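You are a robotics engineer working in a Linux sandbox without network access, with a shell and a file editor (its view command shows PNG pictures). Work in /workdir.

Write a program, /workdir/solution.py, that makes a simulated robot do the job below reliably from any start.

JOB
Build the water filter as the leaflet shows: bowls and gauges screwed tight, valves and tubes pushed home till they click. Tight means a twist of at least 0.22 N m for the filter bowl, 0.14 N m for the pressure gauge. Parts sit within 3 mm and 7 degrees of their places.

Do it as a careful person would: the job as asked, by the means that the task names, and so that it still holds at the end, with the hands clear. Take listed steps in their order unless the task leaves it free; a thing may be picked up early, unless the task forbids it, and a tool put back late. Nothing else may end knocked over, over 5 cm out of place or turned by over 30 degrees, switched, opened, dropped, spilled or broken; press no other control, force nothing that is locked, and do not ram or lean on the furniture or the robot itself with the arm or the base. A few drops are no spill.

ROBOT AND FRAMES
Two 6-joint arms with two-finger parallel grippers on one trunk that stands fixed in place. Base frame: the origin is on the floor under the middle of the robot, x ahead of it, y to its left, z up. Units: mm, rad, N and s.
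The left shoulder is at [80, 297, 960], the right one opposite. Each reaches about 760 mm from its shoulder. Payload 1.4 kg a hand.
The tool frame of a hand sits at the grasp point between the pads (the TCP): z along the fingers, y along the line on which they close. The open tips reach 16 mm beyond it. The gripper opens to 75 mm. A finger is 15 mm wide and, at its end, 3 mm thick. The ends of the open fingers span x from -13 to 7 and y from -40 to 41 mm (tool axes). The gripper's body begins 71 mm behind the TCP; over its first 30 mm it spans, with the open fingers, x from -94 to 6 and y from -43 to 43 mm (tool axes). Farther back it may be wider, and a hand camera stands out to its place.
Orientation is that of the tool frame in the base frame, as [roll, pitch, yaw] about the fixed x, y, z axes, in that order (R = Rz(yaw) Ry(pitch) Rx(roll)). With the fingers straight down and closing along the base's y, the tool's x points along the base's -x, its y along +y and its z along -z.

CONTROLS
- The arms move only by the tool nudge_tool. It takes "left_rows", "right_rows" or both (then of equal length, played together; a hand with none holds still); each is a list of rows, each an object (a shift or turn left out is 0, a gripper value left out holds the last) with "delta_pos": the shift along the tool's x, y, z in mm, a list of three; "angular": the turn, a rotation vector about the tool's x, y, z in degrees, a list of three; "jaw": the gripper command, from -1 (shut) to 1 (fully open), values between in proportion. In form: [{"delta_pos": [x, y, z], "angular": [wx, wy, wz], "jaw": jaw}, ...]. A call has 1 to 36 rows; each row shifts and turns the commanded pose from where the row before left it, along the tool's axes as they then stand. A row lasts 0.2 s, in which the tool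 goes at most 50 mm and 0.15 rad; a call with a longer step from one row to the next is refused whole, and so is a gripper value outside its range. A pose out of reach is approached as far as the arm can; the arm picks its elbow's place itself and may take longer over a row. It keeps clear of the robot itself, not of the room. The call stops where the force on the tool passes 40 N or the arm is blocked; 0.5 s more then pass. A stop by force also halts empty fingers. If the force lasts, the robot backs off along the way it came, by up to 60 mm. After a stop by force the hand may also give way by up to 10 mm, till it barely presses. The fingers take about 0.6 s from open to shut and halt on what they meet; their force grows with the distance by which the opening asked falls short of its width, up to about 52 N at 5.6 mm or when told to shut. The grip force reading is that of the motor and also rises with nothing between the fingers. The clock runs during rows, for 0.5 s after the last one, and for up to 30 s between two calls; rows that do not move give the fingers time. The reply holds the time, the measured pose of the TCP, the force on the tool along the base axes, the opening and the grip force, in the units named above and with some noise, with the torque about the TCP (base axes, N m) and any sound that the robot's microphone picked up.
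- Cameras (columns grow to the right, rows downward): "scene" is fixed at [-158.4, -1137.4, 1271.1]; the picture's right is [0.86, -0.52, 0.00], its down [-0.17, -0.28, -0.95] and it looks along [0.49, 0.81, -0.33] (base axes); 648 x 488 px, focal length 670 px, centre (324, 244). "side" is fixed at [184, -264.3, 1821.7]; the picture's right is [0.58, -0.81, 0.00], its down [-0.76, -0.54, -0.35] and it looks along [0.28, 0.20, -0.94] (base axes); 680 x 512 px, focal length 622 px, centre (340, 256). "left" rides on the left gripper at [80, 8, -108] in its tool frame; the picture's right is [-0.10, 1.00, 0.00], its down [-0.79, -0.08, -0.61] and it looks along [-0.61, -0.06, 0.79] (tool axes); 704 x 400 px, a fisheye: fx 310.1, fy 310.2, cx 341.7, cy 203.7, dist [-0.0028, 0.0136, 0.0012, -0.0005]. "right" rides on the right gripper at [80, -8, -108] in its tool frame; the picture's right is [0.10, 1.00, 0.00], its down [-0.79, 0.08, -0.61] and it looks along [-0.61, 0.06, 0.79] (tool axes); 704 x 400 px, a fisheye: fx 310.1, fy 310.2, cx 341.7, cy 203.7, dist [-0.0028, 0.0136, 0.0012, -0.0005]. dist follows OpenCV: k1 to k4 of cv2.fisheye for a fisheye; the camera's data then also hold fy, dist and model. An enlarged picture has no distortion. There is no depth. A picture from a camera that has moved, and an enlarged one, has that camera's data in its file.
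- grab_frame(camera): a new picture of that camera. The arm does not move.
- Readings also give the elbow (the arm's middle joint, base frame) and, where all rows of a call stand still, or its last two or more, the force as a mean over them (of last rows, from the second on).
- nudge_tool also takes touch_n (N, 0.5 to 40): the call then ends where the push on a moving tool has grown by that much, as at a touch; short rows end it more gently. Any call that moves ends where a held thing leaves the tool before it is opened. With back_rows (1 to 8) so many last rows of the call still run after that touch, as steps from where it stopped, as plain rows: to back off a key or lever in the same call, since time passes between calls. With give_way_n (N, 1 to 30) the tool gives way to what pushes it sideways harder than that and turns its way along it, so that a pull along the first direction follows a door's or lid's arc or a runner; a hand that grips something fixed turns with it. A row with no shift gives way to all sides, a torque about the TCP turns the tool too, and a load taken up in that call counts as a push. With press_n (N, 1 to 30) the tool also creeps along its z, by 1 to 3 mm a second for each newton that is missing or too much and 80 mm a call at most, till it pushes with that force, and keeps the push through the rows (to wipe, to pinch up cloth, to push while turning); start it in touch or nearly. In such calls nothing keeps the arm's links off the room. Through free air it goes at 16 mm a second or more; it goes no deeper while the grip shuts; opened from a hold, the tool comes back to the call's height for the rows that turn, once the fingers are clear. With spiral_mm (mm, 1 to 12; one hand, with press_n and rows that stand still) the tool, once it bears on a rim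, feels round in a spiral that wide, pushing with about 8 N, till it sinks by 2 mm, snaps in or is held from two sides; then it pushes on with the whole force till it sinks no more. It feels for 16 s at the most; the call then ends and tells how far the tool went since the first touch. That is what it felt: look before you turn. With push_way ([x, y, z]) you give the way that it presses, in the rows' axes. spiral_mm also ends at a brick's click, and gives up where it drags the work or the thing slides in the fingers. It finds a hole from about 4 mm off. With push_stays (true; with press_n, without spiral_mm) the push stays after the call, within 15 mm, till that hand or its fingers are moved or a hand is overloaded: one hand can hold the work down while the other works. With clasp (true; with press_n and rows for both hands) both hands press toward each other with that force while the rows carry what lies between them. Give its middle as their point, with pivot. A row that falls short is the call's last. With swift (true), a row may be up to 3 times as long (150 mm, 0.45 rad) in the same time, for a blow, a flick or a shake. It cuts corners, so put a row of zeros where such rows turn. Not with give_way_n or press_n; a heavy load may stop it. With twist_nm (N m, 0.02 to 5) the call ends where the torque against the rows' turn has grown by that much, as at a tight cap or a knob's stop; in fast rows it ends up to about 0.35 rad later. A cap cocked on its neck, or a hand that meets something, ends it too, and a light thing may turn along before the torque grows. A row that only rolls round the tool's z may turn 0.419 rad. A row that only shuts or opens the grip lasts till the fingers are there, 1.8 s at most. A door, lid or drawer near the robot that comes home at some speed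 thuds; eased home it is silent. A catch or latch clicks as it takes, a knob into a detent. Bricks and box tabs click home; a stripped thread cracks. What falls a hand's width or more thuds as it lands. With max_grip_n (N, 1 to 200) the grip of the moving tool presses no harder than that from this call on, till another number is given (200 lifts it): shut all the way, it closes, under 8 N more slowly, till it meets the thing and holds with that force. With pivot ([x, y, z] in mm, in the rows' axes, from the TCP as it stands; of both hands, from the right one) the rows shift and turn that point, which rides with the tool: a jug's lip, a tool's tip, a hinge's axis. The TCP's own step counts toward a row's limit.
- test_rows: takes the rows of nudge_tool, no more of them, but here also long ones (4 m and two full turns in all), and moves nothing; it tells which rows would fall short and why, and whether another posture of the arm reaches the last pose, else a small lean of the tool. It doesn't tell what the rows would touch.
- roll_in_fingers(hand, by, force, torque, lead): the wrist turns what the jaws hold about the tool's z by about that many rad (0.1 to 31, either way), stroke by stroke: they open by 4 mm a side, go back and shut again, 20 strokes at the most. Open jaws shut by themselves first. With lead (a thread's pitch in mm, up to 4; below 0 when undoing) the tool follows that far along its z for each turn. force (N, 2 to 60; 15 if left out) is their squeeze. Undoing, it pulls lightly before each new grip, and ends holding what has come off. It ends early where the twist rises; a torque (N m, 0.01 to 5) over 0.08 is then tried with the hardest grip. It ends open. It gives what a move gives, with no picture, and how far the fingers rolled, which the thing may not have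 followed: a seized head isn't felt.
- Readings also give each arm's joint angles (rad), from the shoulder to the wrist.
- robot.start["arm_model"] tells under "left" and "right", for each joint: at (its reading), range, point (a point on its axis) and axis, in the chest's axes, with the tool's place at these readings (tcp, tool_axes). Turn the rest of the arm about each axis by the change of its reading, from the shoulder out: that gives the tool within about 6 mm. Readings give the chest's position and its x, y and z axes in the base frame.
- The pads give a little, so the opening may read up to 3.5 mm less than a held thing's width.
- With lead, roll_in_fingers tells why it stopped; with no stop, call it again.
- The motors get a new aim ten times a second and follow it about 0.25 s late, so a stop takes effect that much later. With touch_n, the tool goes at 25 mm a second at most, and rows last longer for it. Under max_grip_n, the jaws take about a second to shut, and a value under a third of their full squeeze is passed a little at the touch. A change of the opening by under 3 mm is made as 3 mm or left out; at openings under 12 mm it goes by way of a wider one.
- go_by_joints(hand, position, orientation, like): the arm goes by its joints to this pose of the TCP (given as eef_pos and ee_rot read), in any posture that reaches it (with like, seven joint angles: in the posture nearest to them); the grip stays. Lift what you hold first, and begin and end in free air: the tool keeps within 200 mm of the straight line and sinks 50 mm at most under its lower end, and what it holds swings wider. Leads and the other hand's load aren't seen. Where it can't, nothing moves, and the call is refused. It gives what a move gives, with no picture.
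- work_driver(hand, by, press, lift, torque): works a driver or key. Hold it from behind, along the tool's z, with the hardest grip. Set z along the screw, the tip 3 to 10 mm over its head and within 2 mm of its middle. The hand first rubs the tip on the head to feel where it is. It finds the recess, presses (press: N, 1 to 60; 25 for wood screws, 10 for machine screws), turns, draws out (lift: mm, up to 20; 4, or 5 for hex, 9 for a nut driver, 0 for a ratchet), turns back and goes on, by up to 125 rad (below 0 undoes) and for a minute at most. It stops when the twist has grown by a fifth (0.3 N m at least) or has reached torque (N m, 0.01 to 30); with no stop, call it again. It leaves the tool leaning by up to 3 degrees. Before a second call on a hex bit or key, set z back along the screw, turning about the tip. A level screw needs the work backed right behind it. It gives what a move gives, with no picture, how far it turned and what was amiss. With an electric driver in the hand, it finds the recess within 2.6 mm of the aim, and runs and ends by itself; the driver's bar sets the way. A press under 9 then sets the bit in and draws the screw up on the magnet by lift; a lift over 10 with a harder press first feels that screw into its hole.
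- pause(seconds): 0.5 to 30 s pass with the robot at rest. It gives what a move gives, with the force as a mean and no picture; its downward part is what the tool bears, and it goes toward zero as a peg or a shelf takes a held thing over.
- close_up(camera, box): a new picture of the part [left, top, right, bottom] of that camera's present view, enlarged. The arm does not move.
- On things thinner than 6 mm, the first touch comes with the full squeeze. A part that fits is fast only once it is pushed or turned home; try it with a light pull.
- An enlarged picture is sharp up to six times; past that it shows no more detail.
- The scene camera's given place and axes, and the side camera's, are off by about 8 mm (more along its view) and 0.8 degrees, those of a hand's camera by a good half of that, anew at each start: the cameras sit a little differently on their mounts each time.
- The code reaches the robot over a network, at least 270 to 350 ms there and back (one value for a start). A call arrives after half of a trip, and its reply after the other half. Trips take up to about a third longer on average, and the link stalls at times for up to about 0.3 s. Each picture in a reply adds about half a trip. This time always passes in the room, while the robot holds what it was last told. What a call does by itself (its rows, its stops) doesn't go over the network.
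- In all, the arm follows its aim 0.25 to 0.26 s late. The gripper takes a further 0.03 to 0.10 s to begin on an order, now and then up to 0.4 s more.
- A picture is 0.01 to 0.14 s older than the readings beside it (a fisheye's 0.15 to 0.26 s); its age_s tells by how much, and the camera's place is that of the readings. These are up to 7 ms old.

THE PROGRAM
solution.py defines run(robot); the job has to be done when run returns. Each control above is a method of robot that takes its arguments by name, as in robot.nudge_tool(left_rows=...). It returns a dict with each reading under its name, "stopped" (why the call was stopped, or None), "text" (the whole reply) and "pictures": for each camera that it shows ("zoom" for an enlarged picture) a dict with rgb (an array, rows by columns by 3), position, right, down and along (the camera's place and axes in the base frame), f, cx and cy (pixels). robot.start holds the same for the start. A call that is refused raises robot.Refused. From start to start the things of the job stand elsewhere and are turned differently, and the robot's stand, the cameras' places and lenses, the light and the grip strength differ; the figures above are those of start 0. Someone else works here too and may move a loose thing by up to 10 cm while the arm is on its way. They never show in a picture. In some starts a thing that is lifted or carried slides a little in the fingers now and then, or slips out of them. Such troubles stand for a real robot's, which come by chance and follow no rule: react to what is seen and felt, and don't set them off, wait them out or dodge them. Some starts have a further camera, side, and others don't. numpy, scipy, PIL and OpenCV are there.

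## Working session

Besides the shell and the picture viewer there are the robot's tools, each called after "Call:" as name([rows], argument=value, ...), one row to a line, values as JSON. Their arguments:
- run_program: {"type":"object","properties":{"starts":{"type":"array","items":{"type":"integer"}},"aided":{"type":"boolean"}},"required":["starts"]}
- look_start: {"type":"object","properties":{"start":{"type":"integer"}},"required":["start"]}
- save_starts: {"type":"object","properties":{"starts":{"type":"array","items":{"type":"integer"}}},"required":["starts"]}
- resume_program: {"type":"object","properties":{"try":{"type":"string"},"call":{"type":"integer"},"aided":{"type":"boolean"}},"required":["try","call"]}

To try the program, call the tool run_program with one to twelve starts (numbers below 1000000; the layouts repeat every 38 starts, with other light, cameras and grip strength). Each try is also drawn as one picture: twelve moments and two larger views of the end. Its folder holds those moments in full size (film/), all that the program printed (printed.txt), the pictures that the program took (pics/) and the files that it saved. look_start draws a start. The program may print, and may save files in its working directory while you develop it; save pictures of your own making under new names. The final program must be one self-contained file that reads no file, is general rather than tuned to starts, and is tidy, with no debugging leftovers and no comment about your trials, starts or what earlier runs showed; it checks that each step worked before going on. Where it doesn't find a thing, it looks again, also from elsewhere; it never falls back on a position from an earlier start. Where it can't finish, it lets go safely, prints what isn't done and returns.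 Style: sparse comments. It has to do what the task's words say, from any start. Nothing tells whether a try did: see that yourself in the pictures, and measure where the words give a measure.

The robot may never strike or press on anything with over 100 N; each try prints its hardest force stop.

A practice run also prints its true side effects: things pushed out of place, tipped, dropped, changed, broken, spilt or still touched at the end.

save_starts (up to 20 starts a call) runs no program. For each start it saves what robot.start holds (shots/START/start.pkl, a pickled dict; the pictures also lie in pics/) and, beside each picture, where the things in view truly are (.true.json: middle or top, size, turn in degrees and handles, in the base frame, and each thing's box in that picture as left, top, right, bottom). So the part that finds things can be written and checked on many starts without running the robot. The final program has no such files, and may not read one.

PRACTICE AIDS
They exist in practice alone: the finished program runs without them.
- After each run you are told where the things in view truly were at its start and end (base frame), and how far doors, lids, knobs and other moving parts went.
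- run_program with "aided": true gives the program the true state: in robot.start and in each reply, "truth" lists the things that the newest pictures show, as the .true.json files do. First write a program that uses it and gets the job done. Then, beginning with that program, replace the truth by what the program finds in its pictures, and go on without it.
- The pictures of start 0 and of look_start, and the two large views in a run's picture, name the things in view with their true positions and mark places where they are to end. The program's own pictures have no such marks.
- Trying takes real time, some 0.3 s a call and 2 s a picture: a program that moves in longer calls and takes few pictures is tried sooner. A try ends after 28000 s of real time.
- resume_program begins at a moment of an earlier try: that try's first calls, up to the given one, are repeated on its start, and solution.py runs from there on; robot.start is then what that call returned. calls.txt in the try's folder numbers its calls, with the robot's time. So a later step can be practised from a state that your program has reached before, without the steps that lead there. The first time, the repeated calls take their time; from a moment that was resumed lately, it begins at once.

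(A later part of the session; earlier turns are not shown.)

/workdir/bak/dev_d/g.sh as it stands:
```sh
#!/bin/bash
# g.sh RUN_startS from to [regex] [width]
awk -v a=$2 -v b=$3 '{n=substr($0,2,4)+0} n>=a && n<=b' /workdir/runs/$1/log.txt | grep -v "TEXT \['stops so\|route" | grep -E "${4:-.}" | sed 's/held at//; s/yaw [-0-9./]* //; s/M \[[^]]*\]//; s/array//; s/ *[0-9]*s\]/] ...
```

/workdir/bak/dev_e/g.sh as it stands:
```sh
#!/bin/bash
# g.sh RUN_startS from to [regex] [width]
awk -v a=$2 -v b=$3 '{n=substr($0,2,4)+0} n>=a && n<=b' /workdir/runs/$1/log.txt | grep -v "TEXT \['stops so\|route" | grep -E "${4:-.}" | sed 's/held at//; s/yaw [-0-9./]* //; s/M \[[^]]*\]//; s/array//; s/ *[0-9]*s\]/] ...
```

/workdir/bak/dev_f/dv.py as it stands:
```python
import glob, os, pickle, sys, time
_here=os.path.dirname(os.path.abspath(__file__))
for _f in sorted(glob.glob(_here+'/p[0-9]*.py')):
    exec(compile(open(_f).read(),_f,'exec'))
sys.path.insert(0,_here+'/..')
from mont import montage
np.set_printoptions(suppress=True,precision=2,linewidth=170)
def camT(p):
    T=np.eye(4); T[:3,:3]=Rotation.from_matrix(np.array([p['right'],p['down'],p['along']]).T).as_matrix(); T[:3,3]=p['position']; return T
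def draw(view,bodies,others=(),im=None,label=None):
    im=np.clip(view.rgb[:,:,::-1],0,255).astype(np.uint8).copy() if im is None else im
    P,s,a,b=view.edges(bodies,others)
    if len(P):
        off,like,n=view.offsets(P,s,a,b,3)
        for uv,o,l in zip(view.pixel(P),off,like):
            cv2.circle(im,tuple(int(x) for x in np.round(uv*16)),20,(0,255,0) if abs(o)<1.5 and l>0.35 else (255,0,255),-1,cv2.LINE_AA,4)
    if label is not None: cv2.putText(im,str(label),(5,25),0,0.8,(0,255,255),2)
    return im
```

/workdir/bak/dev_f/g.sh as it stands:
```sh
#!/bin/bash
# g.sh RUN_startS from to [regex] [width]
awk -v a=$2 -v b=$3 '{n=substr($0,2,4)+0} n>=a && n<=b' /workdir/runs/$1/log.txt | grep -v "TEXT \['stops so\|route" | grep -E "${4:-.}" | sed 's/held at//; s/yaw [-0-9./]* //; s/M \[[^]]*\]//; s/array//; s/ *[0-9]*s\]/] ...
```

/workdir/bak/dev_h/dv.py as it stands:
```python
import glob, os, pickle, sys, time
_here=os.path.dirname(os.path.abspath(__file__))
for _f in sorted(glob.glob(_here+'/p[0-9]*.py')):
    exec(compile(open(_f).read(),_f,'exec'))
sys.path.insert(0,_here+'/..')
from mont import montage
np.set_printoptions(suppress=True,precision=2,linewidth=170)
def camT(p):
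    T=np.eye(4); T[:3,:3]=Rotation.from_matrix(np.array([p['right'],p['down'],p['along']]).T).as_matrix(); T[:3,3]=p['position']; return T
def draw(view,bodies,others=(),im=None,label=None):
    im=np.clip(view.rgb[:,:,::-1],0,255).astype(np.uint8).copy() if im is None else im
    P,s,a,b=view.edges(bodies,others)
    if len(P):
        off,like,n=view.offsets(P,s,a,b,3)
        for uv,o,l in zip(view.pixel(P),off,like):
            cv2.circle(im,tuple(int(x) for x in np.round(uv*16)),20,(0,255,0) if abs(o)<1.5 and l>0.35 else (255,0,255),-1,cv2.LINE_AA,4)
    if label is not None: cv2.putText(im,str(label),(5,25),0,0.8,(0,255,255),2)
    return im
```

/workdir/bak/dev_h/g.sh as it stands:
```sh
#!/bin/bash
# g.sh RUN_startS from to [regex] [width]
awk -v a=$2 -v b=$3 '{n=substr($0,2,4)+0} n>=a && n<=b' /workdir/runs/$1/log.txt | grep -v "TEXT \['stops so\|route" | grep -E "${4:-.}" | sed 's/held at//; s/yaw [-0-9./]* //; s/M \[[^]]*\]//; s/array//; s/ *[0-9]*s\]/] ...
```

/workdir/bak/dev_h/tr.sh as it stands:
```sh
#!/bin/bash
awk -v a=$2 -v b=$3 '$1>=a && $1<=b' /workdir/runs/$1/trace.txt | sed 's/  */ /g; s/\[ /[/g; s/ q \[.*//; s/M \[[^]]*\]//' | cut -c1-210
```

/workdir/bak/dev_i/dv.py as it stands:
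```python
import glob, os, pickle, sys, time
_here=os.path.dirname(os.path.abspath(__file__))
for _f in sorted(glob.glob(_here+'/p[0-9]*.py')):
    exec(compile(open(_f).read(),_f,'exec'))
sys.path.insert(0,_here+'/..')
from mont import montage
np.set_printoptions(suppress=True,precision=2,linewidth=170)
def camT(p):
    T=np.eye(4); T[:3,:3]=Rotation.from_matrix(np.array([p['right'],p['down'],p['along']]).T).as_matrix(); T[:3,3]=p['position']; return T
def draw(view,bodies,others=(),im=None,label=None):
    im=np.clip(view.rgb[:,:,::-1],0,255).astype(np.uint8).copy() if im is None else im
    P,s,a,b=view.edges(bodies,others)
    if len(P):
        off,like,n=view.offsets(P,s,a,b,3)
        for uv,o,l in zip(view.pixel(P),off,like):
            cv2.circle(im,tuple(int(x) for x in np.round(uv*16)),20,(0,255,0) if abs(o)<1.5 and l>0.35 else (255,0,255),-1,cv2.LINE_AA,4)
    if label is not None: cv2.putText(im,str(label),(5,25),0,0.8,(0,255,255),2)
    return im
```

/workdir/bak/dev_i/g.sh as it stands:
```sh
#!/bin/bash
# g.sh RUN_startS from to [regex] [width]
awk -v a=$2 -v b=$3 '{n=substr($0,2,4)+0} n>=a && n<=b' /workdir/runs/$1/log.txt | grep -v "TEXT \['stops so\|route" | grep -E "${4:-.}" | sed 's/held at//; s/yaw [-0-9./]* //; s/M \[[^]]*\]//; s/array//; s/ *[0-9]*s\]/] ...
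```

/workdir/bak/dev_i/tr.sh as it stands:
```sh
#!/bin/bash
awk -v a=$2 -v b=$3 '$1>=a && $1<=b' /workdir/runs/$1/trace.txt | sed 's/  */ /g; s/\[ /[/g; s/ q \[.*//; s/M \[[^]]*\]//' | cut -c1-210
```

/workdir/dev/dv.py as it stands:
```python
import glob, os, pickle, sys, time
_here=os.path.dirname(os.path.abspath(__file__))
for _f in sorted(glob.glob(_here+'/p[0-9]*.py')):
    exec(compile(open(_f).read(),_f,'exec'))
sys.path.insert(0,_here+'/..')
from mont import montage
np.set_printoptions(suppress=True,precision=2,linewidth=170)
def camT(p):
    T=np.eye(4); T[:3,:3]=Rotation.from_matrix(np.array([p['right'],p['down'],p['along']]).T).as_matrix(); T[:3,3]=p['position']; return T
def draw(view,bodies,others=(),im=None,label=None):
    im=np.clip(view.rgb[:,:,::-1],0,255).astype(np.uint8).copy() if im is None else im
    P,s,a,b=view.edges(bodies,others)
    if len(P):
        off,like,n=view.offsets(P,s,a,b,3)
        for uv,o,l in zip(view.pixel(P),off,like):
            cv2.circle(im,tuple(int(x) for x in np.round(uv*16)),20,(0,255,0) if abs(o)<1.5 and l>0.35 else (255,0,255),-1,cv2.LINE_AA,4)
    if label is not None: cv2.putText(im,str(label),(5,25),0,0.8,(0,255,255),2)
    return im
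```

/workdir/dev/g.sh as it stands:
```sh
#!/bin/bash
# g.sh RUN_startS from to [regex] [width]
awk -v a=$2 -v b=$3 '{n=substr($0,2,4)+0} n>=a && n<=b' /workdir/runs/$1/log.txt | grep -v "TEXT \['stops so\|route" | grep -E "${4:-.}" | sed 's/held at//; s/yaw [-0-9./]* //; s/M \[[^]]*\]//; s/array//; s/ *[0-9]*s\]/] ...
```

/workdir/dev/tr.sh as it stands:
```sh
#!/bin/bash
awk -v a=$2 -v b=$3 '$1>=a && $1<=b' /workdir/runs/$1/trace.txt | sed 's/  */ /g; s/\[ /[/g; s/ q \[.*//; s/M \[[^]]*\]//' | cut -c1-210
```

```bash
cd /workdir; bash dev/g.sh 067_start206 570 600 . 170 | grep -v "twist" ; bash dev/tr.sh 067_start206 576 620 | cut -c1-200
```

```text
[ 574] check bowl True [0. 0. 0. 0. 0. 0.] TRUE [ 8. 0. 99.] tilt 0 want [ 8.5 0. 99.5]
[ 574] plan bowl at [ 179. -304. 27.] c9.1 right h124 t-40 225 rest [-165. -280. 0.] 1 0.7s
[ 576] see bowl True (([ 181.9, -306.2, 26.5]), 'err [-0. -1.3 -0.5] tilt 89.7/91')
[ 576] plan bowl at [ 182. -306. 27.] c10.8 right h124 t-40 225 rest [-165. -280. 0.] 1 0.7s
[ 580] see bowl True (([ 181.1, -307.3, 25.9]), 'err [-0.8 -2.4 -1.1] tilt 90.4/91')
[ 582] see bowl True (([ 181.6, -307.2, 25.6]), 'err [-0.3 -2.3 -1.4] tilt 90.4/91')
[ 587] grip F [-7.3 0.2 2.8] gap 33.1 grip 57.6
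[ 591] TROUBLE Trouble the bowl does not come up
[ 593] plan bowl at [ 174. -308. 35.] c9.8 right h124 t-40 232 rest [-165. -280. 0.] 1 1.1s
[ 600] see bowl True (([ 176.4, -470.4, 27.1]), 'err [-0.6 -3.4 0.1] tilt 89.8/91')
577 r follow<travel<come_to 18 at [78.4 -292.1 54.6] moved [-14.8 -37.9 -83.9 -63.1 28.8 49.7] short [-1.7 -3.1 -0. -0.8 0.6 -0.2] F [-7.4 -0.8 3.3]  gap 46.0 grip 0.1 room 20.6
578 r hop<settle<come_to 15 at [78.1 -287.5 54.1] moved [9.6 -0.7 -1.5 -0.3 -0.5 -0.2] short [-3.5 0.7 -4.6 -0.1 1.3 0.8] F [-9.6 -0.5 2.3]  gap 46.0 grip 0.0 room 24.2
579 r hop<settle<come_to 15 at [77.1 -289.5 53.3] moved [8.2 -0.6 -3.4 -0.1 0. 0.1] short [-1.9 -0.2 -3. -0.1 0.8 0.6] F [-8.4 -0.1 3.3]  gap 46.0 grip 0.1 room 22.9
581 r hop<settle<come_to 15 at [75. -294.7 51.2] moved [7.6 -4.7 -3.1 -0.2 -0.1 -0.5] short [-1.2 2.3 -3.4 -0. 1. 1.2] F [-8.4 -0.3 2.9]  gap 46.0 grip 0.1 room 17.5
583 r follow<line<settle 8 at [102.3 -306. 34.5] moved [27.2 -11.1 -17.2 -0.1 0.3 0.3] short [-0.6 0.8 -1.9 -0. 0.8 0.8] F [-11.8 0.6 3.4]  gap 46.0 grip 0.0 room 3.3
584 r follow<line<settle 6 at [113.5 -312.4 28.9] moved [11.2 -6.4 -5.6 0.2 -0.2 0.3] short [-0.2 2.3 -2.5 -0.1 0.9 0.6] F [-11.8 -0.1 4.6]  gap 46.0 grip 0.1 room -3.9
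585 r hop<settle<reach_in 27 at [114.3 -310.4 28.4] moved [7.6 0.5 -4.4 0. 0.3 0.3] short [-1. 0.2 -2. -0.2 0.5 0.4] F [-13.2 -0.1 4.5]  gap 46.0 grip 0.0 room -2.6
586 r grip<take<place 1 at [114.7 -311. 28.9] moved [0.4 -0.6 0.6 0. -0.3 -0.1] short [-0.7 1.1 -2. -0.2 0.7 0.5] F [-8.1 -0.2 3.8]  gap 33.1 grip 57.7 room -3.0
587 r grip<take<place 2 at [114.7 -311. 28.9] moved [0. 0. 0. 0. 0. 0.] short [1. 0.8 0.3 -0.2 -0. 0.5] F [-7.3 0.2 2.8]  gap 33.1 grip 57.6 room -3.0
588 r follow<line<lift 6 at [109.7 -311.3 46.4] moved [-5. -0.3 17.4 -0.1 2.2 0. ] short [3.4 0.4 10.6 0. -1.5 0. ] F [11.4 -0.3 -5.1]  gap 33.1 grip 57.1 room 9.1
589 r relax<let_go<lift 2 at [107. -312. 41.5] moved [-2.7 -0.8 -4.9 -0.1 0.8 -0.1] short [2.9 0.9 5.4 0.1 -0.8 0.1] F [-11. 0.3 2.1]  gap 33.1 grip 57.0 room 8.9
590 r relax<let_go<lift 2 at [106.1 -312.4 40.7] moved [-0.8 -0.4 -0.8 0. 0.3 -0.1] short [0.7 0.4 0.7 -0. -0.3 0.1] F [-10. -0.8 2.1]  gap 47.1 grip 0.1 room 8.9
591 r follow<line<let_go 10 at [66.1 -298.1 59.4] moved [-40. 14.3 18.7 0.1 0.4 -0.4] short [2.7 -0.6 6.7 0.1 -1.1 -0.5] F [7.5 0.2 -4.2]  gap 47.1 grip 0.0 room 24.2
592 l relax<back_off<withdraw 2 at [-381.9 519.9 363.4] moved [-2.7 -1.3 -0.8 -0.3 0.4 0.5] short [2.7 1.3 0.8 0.3 -0.4 -0.5] F [0.8 -1.3 -1. ]  gap 48.6 grip 0.0 room 25.0
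593 r relax<back_off<withdraw 2 at [65.8 -298. 58.7] moved [-0.3 0.1 -0.6 -0. 0.2 0. ] short [0.3 0. 0.6 0. -0.2 -0.1] F [0.3 -0.4 -1.6]  gap 47.1 grip 0.1 room 24.2
594 r follow<travel<face 9 at [69.3 -281.4 118.1] moved [3.5 16.7 59.4 -4. 15.4 6.7] short [-1.2 1.3 2.6 -0. 0.5 1. ] F [-0.6 -0.8 -3.6]  gap 47.1 grip 0.0 room 25.0
596 r follow<travel<face 7 at [13.8 -233.6 221. ] moved [-55.5 47.7 102.9 2.2 0.3 0.1] short [-2.1 -3.2 -1. 0.1 0.3 -0.9] F [4.5 0.1 -0.4]  gap 47.1 grip 0.0 room 25.0
598 r follow<travel<face 9 at [-53. -391. 253.9] moved [-66.8 -157.4 32.9 9.7 9.1 18.4] short [-1.8 -0.4 -1.2 0.1 0.5 1. ] F [2.6 -1. -1.9]  gap 47.1 grip 0.0 room 25.0
601 r follow<travel<face 11 at [25.3 -397. 157.9] moved [78.3 -6. -95.8 1.9 -20.9 -29.7] short [2.3 -0.1 -3.5 0. -0.8 -0.9] F [-2.7 0.6 0.5]  gap 47.1 grip 0.0 room 25.0
603 r follow<travel<come_to 10 at [68.6 -461.9 63.7] moved [43.1 -64.9 -94.6 -1.5 -11.2 12.3] short [-1. 0.1 -2.2 -0.7 -0.3 0.5] F [-7.1 2.6 4.2]  gap 74.9 grip 0.0 room 11.6
604 r hop<settle<come_to 17 at [66.4 -467.2 62.1] moved [8.9 -3. -1.7 -0.3 -0.6 0.2] short [-2.1 1.6 -4.1 0.1 1.2 0.3] F [-9.2 3.7 2.2]  gap 74.9 grip 0.1 room 11.0
606 r hop<settle<come_to 17 at [64.5 -468.3 59.3] moved [6.9 -2.9 -2.7 -0.2 -0.1 -0.1] short [-0.6 0.2 -3.2 0.1 0.7 0.2] F [-5.1 2.3 2.9]  gap 74.9 grip 0.1 room 8.7
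608 r follow<line<settle 8 at [96. -473.8 46.5] moved [31.5 -5.1 -13.1 0. 0.1 0.5] short [-1.7 1.7 -3.7 0.7 0.6 -0.1] F [-10.4 3.6 3.2]  gap 74.9 grip 0.1 room 13.4
609 r hop<settle<reach_in 23 at [96.2 -472.5 45. ] moved [8.3 -1.9 -4.1 0. -0.1 0.1] short [-1.5 1.5 -2.2 0.7 0.7 -0.2] F [-10.6 3.2 3.4]  gap 74.9 grip 0.1 room 11.9
610 r follow<line<settle 6 at [108.1 -474.6 40.7] moved [11.8 -2.1 -4.3 0. -0. -0. ] short [-0.9 0.7 -3.1 0.7 0.7 -0.6] F [-11.8 3.2 3.9]  gap 74.9 grip 0.0 room 13.4
611 r grip<draw_in<choose 1 at [108.5 -475.7 41.6] moved [0.5 -1.1 0.9 -0.2 0. -0.5] short [-1.7 1.2 -3.9 0.8 0.5 -0.1] F [1.7 -0.5 2.5]  gap 0.0 grip 40.9 room 14.4
612 r grip<draw_in<choose 2 at [108.8 -475.6 42. ] moved [0.3 0.1 0.4 -0. -0. 0.1] short [-0.2 0.2 -0.4 0. 0. -0.1] F [2. -0.9 0.2]  gap 0.0 grip 40.7 room 14.8
613 r follow<line<draw_in 4 at [108.3 -475.3 41.8] moved [-0.5 0.3 -0.2 0.1 0.2 -0. ] short [-0.6 -0.2 1.9 0.1 0.3 0.1] F [8.8 -3.1 -4.9]  gap 0.0 grip 41.5 room 14.7
614 r follow<line<draw_in 19 at [143.2 -392. 50.4] moved [34.9 83.4 8.6 -0.2 -0.6 0.1] short [-1.3 0.2 -7.2 0.5 0.9 -0.6] F [-8.3 1.2 2.9]  gap 0.0 grip 41.2 room 23.3
615 r follow<line<draw_in 4 at [143.8 -391.4 44.7] moved [0.6 0.6 -5.7 0.1 0.4 -0.1] short [-1.7 -0.5 -2.2 0.3 0.5 -0.5] F [-4.3 0.7 2. ]  gap 0.0 grip 40.7 room 19.2
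616 r relax<draw_in<choose 2 at [143.9 -391.2 44.6] moved [0.2 0.2 -0.1 -0. 0. 0.1] short [-0.1 0.1 0.1 0. -0. -0.1] F [-3.7 1. 2.2]  gap 0.0 grip 41.3 room 19.1
617 r relax<draw_in<choose 2 at [144.4 -391.5 44.4] moved [0.4 -0.3 -0.2 0. -0. -0.1] short [-0.4 0.4 0.2 -0. 0. 0.1] F [-2.5 0.6 1.8]  gap 74.9 grip 0.1 room 17.8
618 r follow<line<draw_in 13 at [114.8 -379.9 70.5] moved [-29.6 11.6 26.1 -0.6 -3.6 2.3] short [-13. -4.7 -5.7 0.5 3. -2.3] F [-3.1 1. 1.5]  gap 74.9 grip 0.0 room 10.4
619 r follow<travel<face 14 at [34.7 -385.7 226.7] moved [-80.1 -5.9 156.1 4. 25.5 2.2] short [1. -0.9 2.7 -0.3 0.9 0.1] F [1.5 0.6 -3.7]  gap 74.9 grip 0.0 room 25.0
```

```bash
cd /workdir; ls runs/067_start203/rec | awk -F. '$1>=497 && $1<=540' | tr '\n' ' '; python3 dev/show.py 067_start203 3 0.6 499r 501r 505r 507r 509r 511r
```

```text
0497.pkl 0499.pkl 0501.pkl 0508.pkl 0510.pkl 0512.pkl 0514.pkl 0517.pkl 0519.pkl 0521.pkl 0524.pkl 0526.pkl 0528.pkl 0530.pkl 0533.pkl 0535.pkl 0537.pkl 0540.pkl 
```

View /tmp/m.png

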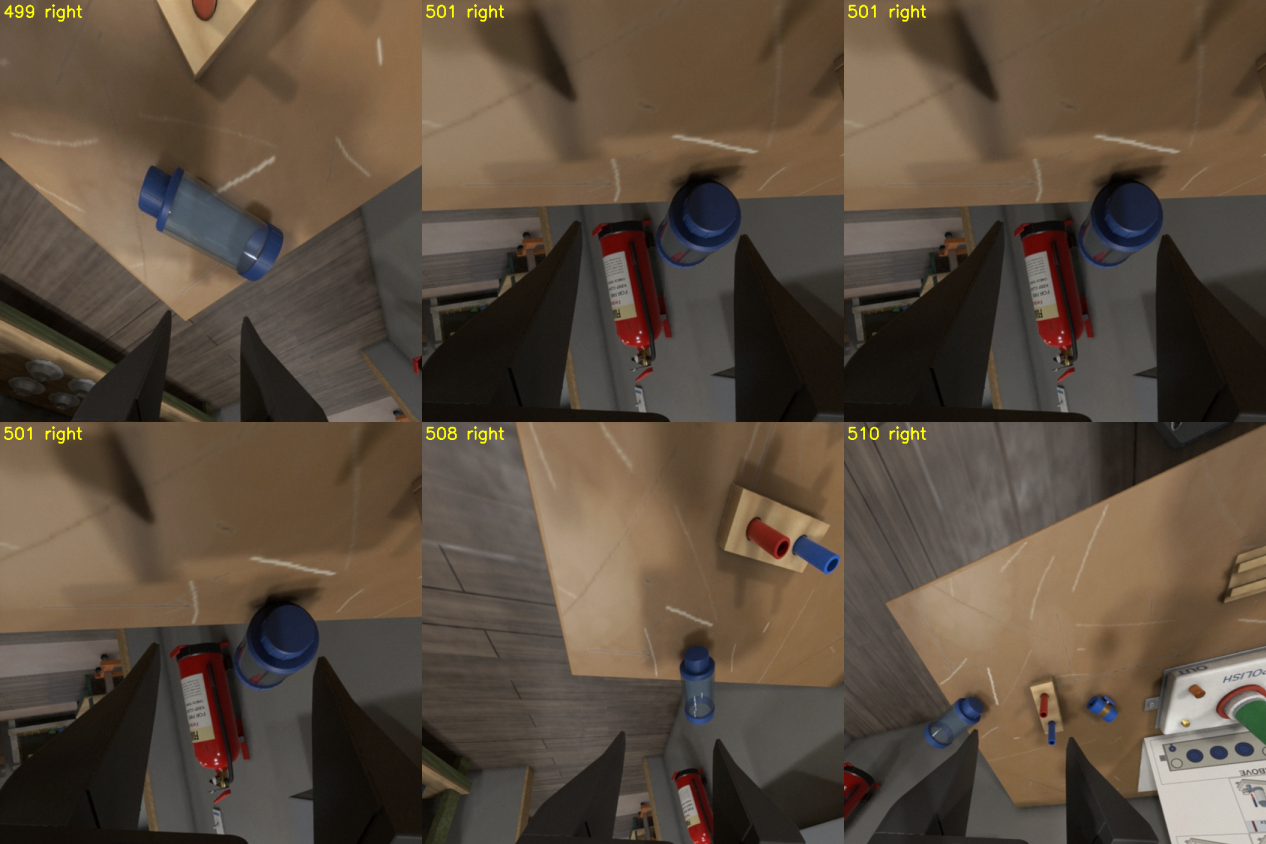

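```bash
cd /workdir; python3 dev/show.py 067_start206 3 0.6 576 582 595r 600 602 607; cp /tmp/m.png /tmp/m1.png; python3 dev/show.py 067_start203 3 0.6 144 146 148 150 152 154
```

```text
(no output)
```

View /tmp/m1.png

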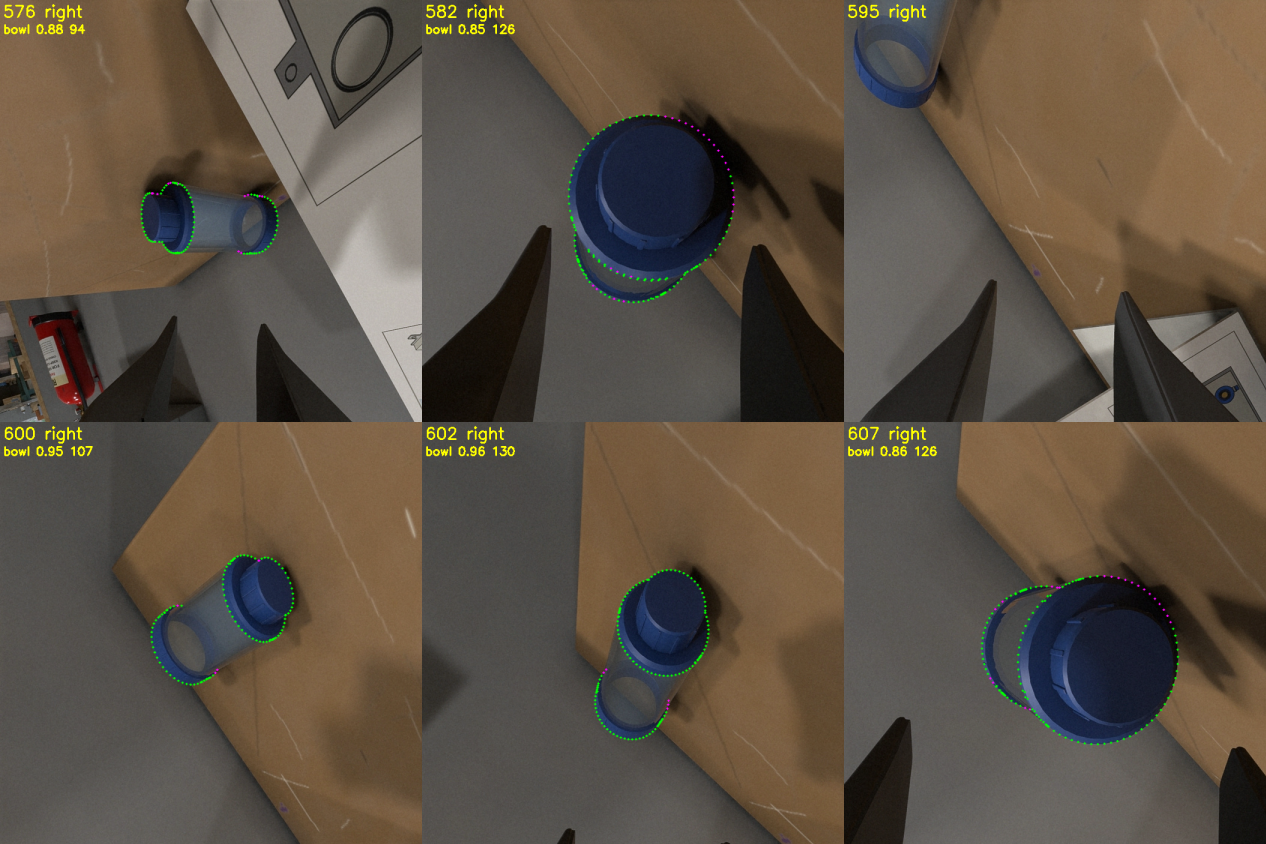

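View /tmp/m.png

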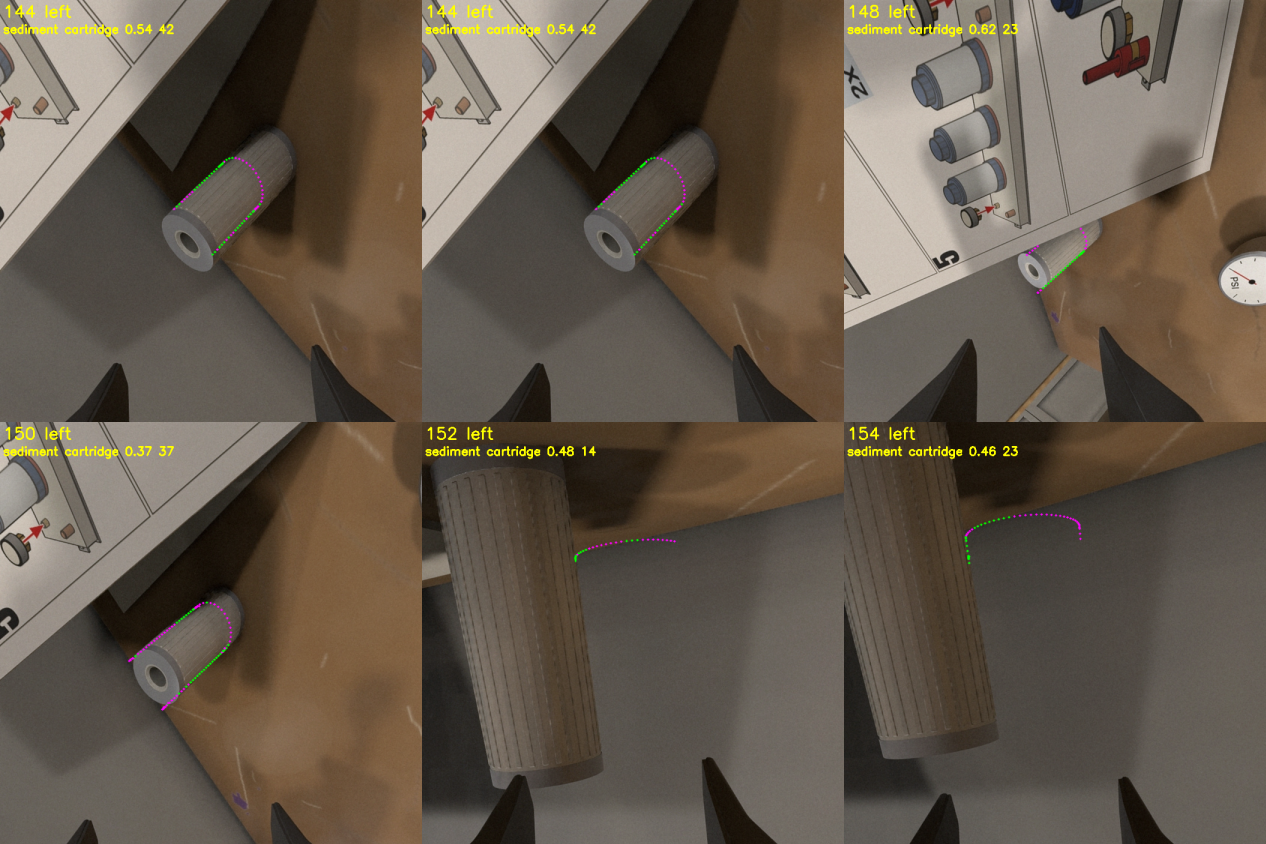

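```bash
cd /workdir; grep -H "pinch\|drag" runs/06[2-7]_start*/log.txt | sed 's/ *[0-9]*s\]/]/; s/  */ /g; s/runs.//; s/.log.txt//' | cut -c1-150 | tail -30; echo; cat runs/06[5-7]_start*/printed.txt | grep Trying | sort | uniq -c | sort -rn; cat dev/seetest.py
```

```text
065_start56:[1186] pinch outlet valve right gap 50 tilt 11 incl -7 el 2.17 in part [ 8. -11. 4.] y [0.81 0.59 0.02] 13s
065_start56:[1192] drag [[88.0, -78.0, 4.0], [88.0, -78.0, 1.0]]
065_start58:[1095] pinch outlet valve right gap 50 tilt 13 incl -4 el 2.12 in part [ 6. -13. 6.] y [ 0.83 0.56 -0.02] 18s
065_start58:[1101] drag [[81.0, -45.0, 4.0], [81.0, -45.0, 2.0]]
065_start59:[1149] pinch outlet valve right gap 50 tilt 53 incl -11 el 0.71 in part [ -2. -14. 2.] y [-0.89 -0.29 0.36] 15s
065_start59:[1156] drag [[-75.0, -109.0, 4.0], [-75.0, -109.0, 3.0]]
065_start59:[1175] pinch outlet valve right gap 50 tilt 51 incl -4 el 0.93 in part [ 5. -10. -4.] y [-0.9 -0.43 -0.04] 10s
065_start59:[1181] drag [[-122.0, -78.0, 4.0], [-122.0, -78.0, 3.0]]
067_start204:[1189] pinch outlet valve right gap 68 tilt 48 incl 2 el 0.81 in part [ 18. -11. 25.] y [ 0.03 -0.02 -1. ] 15s
067_start204:[1198] drag [[-87.0, -16.0, 4.0], [-87.0, -16.0, 3.0]]
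067_start205:[1115] pinch inlet valve left gap 50 tilt 41 incl -5 el 1.86 in part [ -4. -12. -2.] y [-0.99 0.08 -0.07] 30s
067_start205:[1121] drag [[-70.0, 54.0, 4.0], [-70.0, 54.0, 2.0]]
067_start206:[ 602] pinch bowl right gap 75 tilt 67 incl -40 el 0.78 in part [-15. 4. 130.] y [ 0.64 -0.75 0.18] 10s
067_start206:[ 610] drag [[35.0, 84.0, 4.0], [35.0, 84.0, 3.0]]
067_start207:[1288] pinch outlet valve right gap 50 tilt 42 incl 3 el 0.88 in part [ 4. -12. 22.] y [-0.83 -0.55 0.11] 23s
067_start207:[1294] drag [[-125.0, 0.0, 4.0], [-125.0, 0.0, 3.0]]
067_start208:[1037] pinch inlet valve left gap 50 tilt 43 incl -4 el 0.84 in part [ 3. -12. 38.] y [-0.89 -0.44 0.09] 13s
067_start208:[1043] drag [[-129.0, 90.0, 4.0], [-129.0, 90.0, 4.0]]
067_start208:[1123] pinch outlet valve right gap 50 tilt 16 incl -9 el 1.94 in part [ 9. -10. 41.] y [ 0.79 0.61 -0.01] 16s
067_start208:[1128] drag [[83.0, -80.0, 4.0], [83.0, -80.0, 2.0]]
067_start209:[ 278] pinch polishing cartridge left gap 59 tilt 15 incl -4 el 2.26 in part [-10. 2. 64.] y [ 0.06 -1. 0.01] 20s
067_start209:[ 283] drag [[90.0, 121.0, 4.0], [90.0, 121.0, 1.0]]
067_start211:[1241] pinch outlet valve right gap 68 tilt 52 incl 13 el 0.83 in part [ 4. -15. 18.] y [-0.2 -0.38 0.9 ] 16s
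067_start211:[1249] drag [[-101.0, -14.0, 4.0], [-101.0, -14.0, 3.0]]
067_start211:[1262] pinch outlet valve right gap 50 tilt 41 incl -6 el 0.93 in part [ 2. -13. 40.] y [-0.91 -0.41 0.07] 22s
067_start211:[1275] drag [[-11.0, -48.0, 4.0], [-11.0, -48.0, 2.0]]
067_start211:[1288] pinch outlet valve right gap 50 tilt 24 incl -7 el 0.84 in part [ 5. -13. 43.] y [-0.91 -0.4 0.13] 18s
067_start211:[1296] drag [[2.0, -15.0, 4.0], [2.0, -15.0, 2.0]]
067_start211:[1309] pinch outlet valve right gap 50 tilt 26 incl -8 el 0.93 in part [ 2. -14. 42.] y [-0.92 -0.37 0.13] 14s
067_start211:[1315] drag [[-124.0, 56.0, 4.0], [-124.0, 56.0, 2.0]]

      6 Trying again: the gasket slipped out of the fingers.
      5 Trying again: the place is out of reach.
      5 Trying again: the outlet valve is not as it was.
      4 Trying again: the hand was stopped while turning the bowl.
      4 Trying again: the bowl is not as it was.
      3 Trying again: the outlet valve slipped out of the fingers.
      3 Trying again: the inlet valve is not as it was.
      3 Trying again: the hand is held back.
      3 Trying again: the gauge is not as it was.
      3 Trying again: the bowl slipped out of the fingers.
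      3 Trying again: no free way.
      3 Trying again: no bowl can be taken.
      2 Trying again: the gauge slipped out of the fingers.
      2 Trying again: the gauge has slid in the fingers.
      2 Trying again: no way to take it there.
      1 Trying again: the sediment cartridge is not in its seat.
      1 Trying again: the polishing cartridge slipped out of the fingers.
      1 Trying again: the part could not be lined up.
      1 Trying again: the fingers missed the sediment cartridge.
      1 Trying again: the bowl does not come up.
import sys,re; sys.path.insert(0,'/workdir/dev')
from dv import *
import dv
from show import load, files
KINDS=[GASKET,BOWL,GAUGE,*CARTRIDGES,*VALVES,*TUBES]
def mkarm(d):
    a=Arm.__new__(Arm); a.name=d['hand']; a.side=1 if a.name=='left' else -1
    a.nominal,a.mount=shift(60,300*a.side,960),camera_mount(a.side); a.load=None; a.gap=d['gap']
    a.x,a.P,a.q=d['x'].copy(),d['P'].copy(),d['q']; a.torques=weight_torques(chain(a.nominal,a.q))
    # lean from the recorded tool pose
    a.lean=np.zeros(6); off=solve(a.base(a.x),d['tool'])-a.q-a.bias(a.x); a.lean=np.clip(off/np.where(abs(a.x[LASH])>1e-9,a.x[LASH],1),-1,1)
    return a
def mkbench(d,a):
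    b=Bench.__new__(Bench); b.arms=[a,a]; b.furniture=[MANIFOLD,LEAFLET.at(shift(85))]; b.parts=[]
    for n,T,f in d['parts']:
        p=Part(next(k for k in KINDS if k.name==n)); p.T,p.fitted=T,f; b.parts.append(p)
    return b
def cases(pat,name):
    for run in sorted(glob.glob('/workdir/runs/'+pat)):
        if not os.path.exists(run+'/log.txt'): continue
        for n in sorted({int(l[1:5]) for l in open(run+'/log.txt') if f'see {name} True' in l}):
            f=f'{run}/rec/{n:04d}.pkl'
            if os.path.exists(f):
                d=load(f)
                if d['truth'] is not None: yield run.split('/')[-1],n,d
if __name__=='__main__':
    rng=np.random.default_rng(0); E=[]
    for run,n,d in cases(sys.argv[1],'gauge'):
        a=mkarm(d); b=mkbench(d,a); v=View(d['pic'],a.camera(a.x),d['balance'])
        ts=[t for t in d['truth'] if 'gauge' in t['name'] and t['tilt']<1 and t['centre'][2]<760]
        if not ts: continue
        t=min(ts,key=lambda t:norm(v.pixel(np.array(t['centre'])-d['M'])-v.size/2)); c=np.array(t['centre'])-d['M']
        if not v.shows(v.pixel(c),60): continue
        b.parts=[p for p in b.parts if not(p.kind is GAUGE and p.T is not None and norm(p.centre-c)<30)]
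        p=Part(GAUGE); b.parts.append(p); p.T=shift(*(c[:2]+rng.normal(0,1.5,2))); x0,P0=a.x.copy(),a.P.copy(); out=[]
        for p.doubt in (4.0,1.5,1.0):
            a.x,a.P=x0.copy(),P0.copy(); v.T=a.camera(a.x); ok=b.see(a,v,p,[p.T],0.36); out.append(ok)
        w,fit=weigh(v,p,b.around(a,p,p.T),spread(1,.5))
        e=apply(p.T,[0,0,17])-c; rel=(inv(a.T)@p.T)[:3,3]; a.x=x0; e2=apply(a.T,rel)+[0,0,17]-c
        el=np.arcsin(unit(v.T[:3,3]-c)[2])/DEG
        E.append([*e2,w,all(out),v.f/norm(v.T[:3,3]-c)])
        if abs(e2[2])>2.5 or not all(out) or norm(e2[:2])>5: print(run,n,out,e.round(1),e2.round(1),'w %.2f'%w,'px/mm %.1f el %.0f'%(E[-1][-1],el))
    E=np.array(E)
    for m in (E[:,5]<4,E[:,5]>=4): print(m.sum(),'mean',E[m,:5].mean(0),'sd',E[m,:4].std(0),'w10',np.quantile(E[m,3],.1).round(2))
```

```bash
cd /workdir; bash dev/g.sh 067_start209 215 300 . 150 | grep -v "see_held\|twist\|push" | head -70
```

```text
[ 221] peck [-0.4 0. -0.3 0.1 0.1 -0.2] el 1.17 F [-0.8 0.2 2.4] gap 33.8 grip 53.3
[ 223] entered carbon cartridge 6 calls
[ 224] lower to -3.0 got [-1.2 -0.2 -0.4] F [-3.1 1.2 6.5] gap 33.8 grip 54.3
[ 229] check carbon cartridge True [0. 0. 0. 0. 0. 0.] TRUE [ 8. 0. 92.] tilt 0 want [ 8.5 0. 91.9]
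[ 229] plan polishing cartridge at [-227. 78. 43.] c2.6 left h68 t20 255 seat 1.2s
[ 231] see gauge True (([-80.1, 29.7, 14.5]), 'err [-3.1 0.7 -1. ] tilt 0.7/0')
[ 231] see polishing cartridge True (([-227.6, 78.7, 43.5]), 'err [-0.6 0.7 1.5] tilt 0.6/0')
[ 231] plan polishing cartridge at [-228. 79. 43.] c2.6 left h68 t20 30 seat 1.3s
[ 233] see polishing cartridge True (([-228.4, 78.3, 44. ]), 'err [-1.4 0.3 2. ] tilt 0.3/0')
[ 234] see polishing cartridge True (([-228.4, 78.4, 44. ]), 'err [-1.4 0.4 2. ] tilt 0.3/0')
[ 239] grip F [-2.6 1.8 1.2] gap 33.4 grip 54.2
[ 242] STOP nudge_tool stopped in row 8 (left hand): the held thing left the tool
[ 242] TROUBLE Trouble the polishing cartridge slipped out of the fingers
[ 273] see polishing cartridge True (([-248.6, 31. , 18.2]), 'err [ 3.4 -7. 1.2] tilt 90.2/91')
[ 276] see gauge True (([-79.5, 29.7, 14.7]), 'err [-2.5 0.7 -0.8] tilt 0.6/0')
[ 276] see polishing cartridge True (([-252.3, 37.5, 18.4]), 'err [-0.3 -0.5 1.4] tilt 90.0/91')
[ 278] see polishing cartridge True (([-252.6, 38.2, 18.3]), 'err [-0.6 0.2 1.3] tilt 90.0/91')
[ 278] pinch polishing cartridge left gap 59 tilt 15 incl -4 el 2.26 in part [-10. 2. 64.] y [ 0.06 -1. 0.01] 20s
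[ 280] see polishing cartridge True (([-253.4, 38. , 18.5]), 'err [-1.4 0. 1.5] tilt 90.3/91')
[ 281] see polishing cartridge True (([-253.4, 38.1, 18.6]), 'err [-1.4 0.1 1.6] tilt 90.4/91')
[ 283] drag [[90.0, 121.0, 4.0], [90.0, 121.0, 1.0]]
[ 285] grip F [-0.2 0.5 -0.6] gap 33.8 grip 26.0
[ 288] NUDGED polishing cartridge [-161. 154. 23.] by [ 0. 1. -5.] tilt 91
[ 294] see polishing cartridge True (([-161.8, 155.5, 18.6]), 'err [-0.8 0.5 0.6] tilt 89.9/90')
[ 294] plan polishing cartridge at [-162. 156. 19.] c10.3 left h55 t-90 180 rest [-14. 357. 17.] 0 0.8s
[ 296] see gauge True (([-170.5, 236. , 14.8]), 'err [-1.5 1. -0.7] tilt 0.6/0')
[ 296] see gauge True (([-77.8, 29.6, 14.7]), 'err [-0.8 0.6 -0.8] tilt 0.7/0')
[ 296] see polishing cartridge True (([-161.7, 155.2, 18.7]), 'err [-0.7 0.2 0.7] tilt 89.8/90')
[ 296] plan polishing cartridge at [-162. 155. 19.] c10.4 left h55 t-90 180 rest [-14. 357. 17.] 0 0.8s
[ 298] see polishing cartridge True (([-161.4, 155.6, 19.3]), 'err [-0.4 0.6 1.3] tilt 89.2/90')
[ 299] see polishing cartridge True (([-161.6, 155.6, 19.3]), 'err [-0.6 0.6 1.3] tilt 89.0/90')
```

```bash
cd /workdir; bash dev/g.sh 067_start211 1235 1345 . 150 | grep -v "see_held\|twist\|push" | head -60; bash dev/g.sh 067_start209 300 1460 "TROUBLE|STOP|NUDG" 150
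```

```text
[1236] check inlet valve True [0. 0. 0. 0. 0. 0.] TRUE [-37. 148. 58.] tilt 0 want [-32.7 148. 58. ]
[1239] see outlet valve True (([ 181.3, -264.7, 8.6]), 'err [ 4.6 -1.8 1.7] tilt 90.4/90')
[1241] see outlet valve True (([ 180.8, -266.5, 8.2]), 'err [ 4.1 -3.7 1.3] tilt 90.4/90')
[1241] pinch outlet valve right gap 68 tilt 52 incl 13 el 0.83 in part [ 4. -15. 18.] y [-0.2 -0.38 0.9 ] 16s
[1244] see outlet valve True (([ 180.5, -264.7, 8. ]), 'err [ 3.9 -1.9 0.9] tilt 90.3/90')
[1245] see outlet valve True (([ 180.3, -264.7, 8.2]), 'err [ 3.7 -1.9 1. ] tilt 90.2/90')
[1249] drag [[-101.0, -14.0, 4.0], [-101.0, -14.0, 3.0]]
[1251] grip F [-0.7 -0.4 2.9] gap 52.9 grip 25.4
[1255] NUDGED outlet valve [ 83. -277. 11.] by [-2. -1. 0.] tilt 90
[1260] see outlet valve True (([ 79.4, -277.1, 8.9]), 'err [ 4.7 -2.2 2. ] tilt 90.3/90')
[1262] see outlet tube True (([ -16.7, -366.1, 41.3]), 'err [ 0.3 -1.1 0.3] tilt 0.6/0')
[1262] see outlet valve True (([ 77.7, -277.5, 8.8]), 'err [ 3. -2.7 1.8] tilt 90.3/90')
[1262] pinch outlet valve right gap 50 tilt 41 incl -6 el 0.93 in part [ 2. -13. 40.] y [-0.91 -0.41 0.07] 22s
[1264] see outlet valve True (([ 77.9, -277.9, 9. ]), 'err [ 3.2 -3.1 2. ] tilt 90.2/90')
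[1265] see outlet valve True (([ 77.8, -277.9, 9. ]), 'err [ 3.1 -3.1 2. ] tilt 90.2/90')
[1275] drag [[-11.0, -48.0, 4.0], [-11.0, -48.0, 2.0]]
[1276] NUDGED outlet valve [ 81. -278. 11.] by [-5. 0. 6.] tilt 90
[1277] grip F [-6.8 1. 0.9] gap 25.0 grip 25.1
[1278] NUDGED outlet valve [ 76. -278. 17.] by [-4. 1. -1.] tilt 90
[1280] NUDGED outlet valve [ 63. -322. 18.] by [ 3. -4. 1.] tilt 90
[1281] NUDGED outlet valve [ 66. -326. 19.] by [-5. -1. -6.] tilt 90
[1282] NUDGED outlet valve [ 61. -327. 13.] by [-1. 1. -2.] tilt 90
[1286] see outlet valve True (([ 59.1, -325.2, 9.4]), 'err [ 5.4 -2.5 2.5] tilt 90.1/90')
[1288] see inlet tube True (([ -71.5, -367.3, 41.1]), 'err [ 1.5 -2.3 0.1] tilt 0.3/0')
[1288] see outlet tube False 
[1288] see outlet valve True (([ 56.8, -325.3, 9.2]), 'err [ 3.1 -2.5 2.3] tilt 90.1/90')
[1288] pinch outlet valve right gap 50 tilt 24 incl -7 el 0.84 in part [ 5. -13. 43.] y [-0.91 -0.4 0.13] 18s
[1292] see outlet valve True (([ 58.1, -325.2, 9.2]), 'err [ 4.3 -2.5 2.2] tilt 90.2/90')
[1293] see outlet valve True (([ 58. , -325.3, 9.2]), 'err [ 4.3 -2.5 2.2] tilt 90.1/90')
[1296] drag [[2.0, -15.0, 4.0], [2.0, -15.0, 2.0]]
[1297] NUDGED outlet valve [ 60. -326. 11.] by [2. 0. 4.] tilt 89
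[1298] grip F [-6.4 0.8 0.3] gap 25.2 grip 25.2
[1299] NUDGED outlet valve [ 62. -326. 15.] by [-2. 0. 3.] tilt 90
[1300] NUDGED outlet valve [ 60. -326. 18.] by [ 2. -12. 2.] tilt 90
[1301] NUDGED outlet valve [ 62. -338. 20.] by [-1. -3. -6.] tilt 90
[1303] NUDGED outlet valve [ 61. -341. 14.] by [ 1. 0. -3.] tilt 90
[1307] see outlet valve True (([ 61. , -341.6, 9. ]), 'err [ 5.3 -3.8 2.1] tilt 90.3/90')
[1309] see inlet tube True (([ -71.4, -366.3, 41.1]), 'err [ 1.6 -1.3 0.1] tilt 0.2/0')
[1309] see outlet tube True (([ -16. , -365.7, 41.3]), 'err [ 1. -0.7 0.3] tilt 0.3/0')
[1309] see outlet valve True (([ 59.6, -339.9, 9.1]), 'err [ 3.9 -2.1 2.2] tilt 90.2/90')
[1309] pinch outlet valve right gap 50 tilt 26 incl -8 el 0.93 in part [ 2. -14. 42.] y [-0.92 -0.37 0.13] 14s
[1311] see outlet valve True (([ 59.1, -339.9, 8.9]), 'err [ 3.4 -2.1 2. ] tilt 90.2/90')
[1312] see outlet valve True (([ 59., -340., 9.]), 'err [ 3.3 -2.2 2.1] tilt 90.2/90')
[1315] drag [[-124.0, 56.0, 4.0], [-124.0, 56.0, 2.0]]
[1316] NUDGED outlet valve [ 62. -341. 11.] by [-1. 0. 1.] tilt 90
[1317] grip F [ 3.4 -0.3 -0.2] gap 25.4 grip 26.2
[1318] NUDGED outlet valve [ 61. -341. 12.] by [-3. 1. -1.] tilt 90
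[1320] NUDGED outlet valve [ -65. -287. 15.] by [ 2. 2. -1.] tilt 90
[1321] NUDGED outlet valve [ -63. -285. 14.] by [-2. 1. 0.] tilt 90
[1322] NUDGED outlet valve [ -65. -284. 14.] by [-1. -1. -3.] tilt 90
[1326] see outlet valve True (([ -68.3, -284.4, 9.6]), 'err [ 4. -2.5 2.7] tilt 90.3/90')
[1326] plan outlet valve at [ -68. -284. 10.] c10.6 right h8 t110 120 rest [-130. -304. 13.] 0 3.3s
[1328] see inlet tube True (([ -71.7, -366.6, 41.1]), 'err [ 1.3 -1.6 0.1] tilt 0.5/0')
[1328] see outlet tube True (([ -15.8, -366.3, 41.2]), 'err [ 1.2 -1.3 0.2] tilt 0.3/0')
[1328] see outlet valve True (([ -68.7, -284.1, 9.4]), 'err [ 3.6 -2.1 2.5] tilt 90.2/90')
[1328] plan outlet valve at [ -69. -284. 9.] c10.6 right h8 t110 120 rest [-130. -304. 13.] 0 4.4s
[1332] see outlet valve True (([ -68.8, -284.1, 9.5]), 'err [ 3.6 -2.1 2.5] tilt 90.1/90')
[1333] see outlet valve True (([ -68.7, -284.1, 9.5]), 'err [ 3.7 -2.2 2.6] tilt 90.1/90')
[1337] grip F [-3.9 0.2 2.3] gap 25.0 grip 53.0
[1344] lower to -3.0 got [-0. 0.4 0.1] F [ 1.1 -0.8 8. ] gap 24.8 grip 53.1
[ 366] STOP nudge_tool stopped in row 10 (right hand): the force on the tool passed its limit at 40 N (the readings are from after the stop)
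[ 633] TROUBLE Trouble the hand is held back
[ 639] NUDGED filter bowl [-177. -235. 61.] by [-17. 7. -1.] tilt 54
[ 640] TROUBLE Trouble no bowl can be taken
[ 647] NUDGED filter bowl [-155. -243. 65.] by [ 0. 0. -6.] tilt 55
[ 799] STOP nudge_tool stopped in row 7 (left hand): the held thing left the tool
[ 799] TROUBLE Trouble the gauge slipped out of the fingers
[1425] STOP nudge_tool stopped in row 13 (left hand): the arm was blocked
[1426] STOP nudge_tool stopped in row 12 (left hand): the arm was blocked
```

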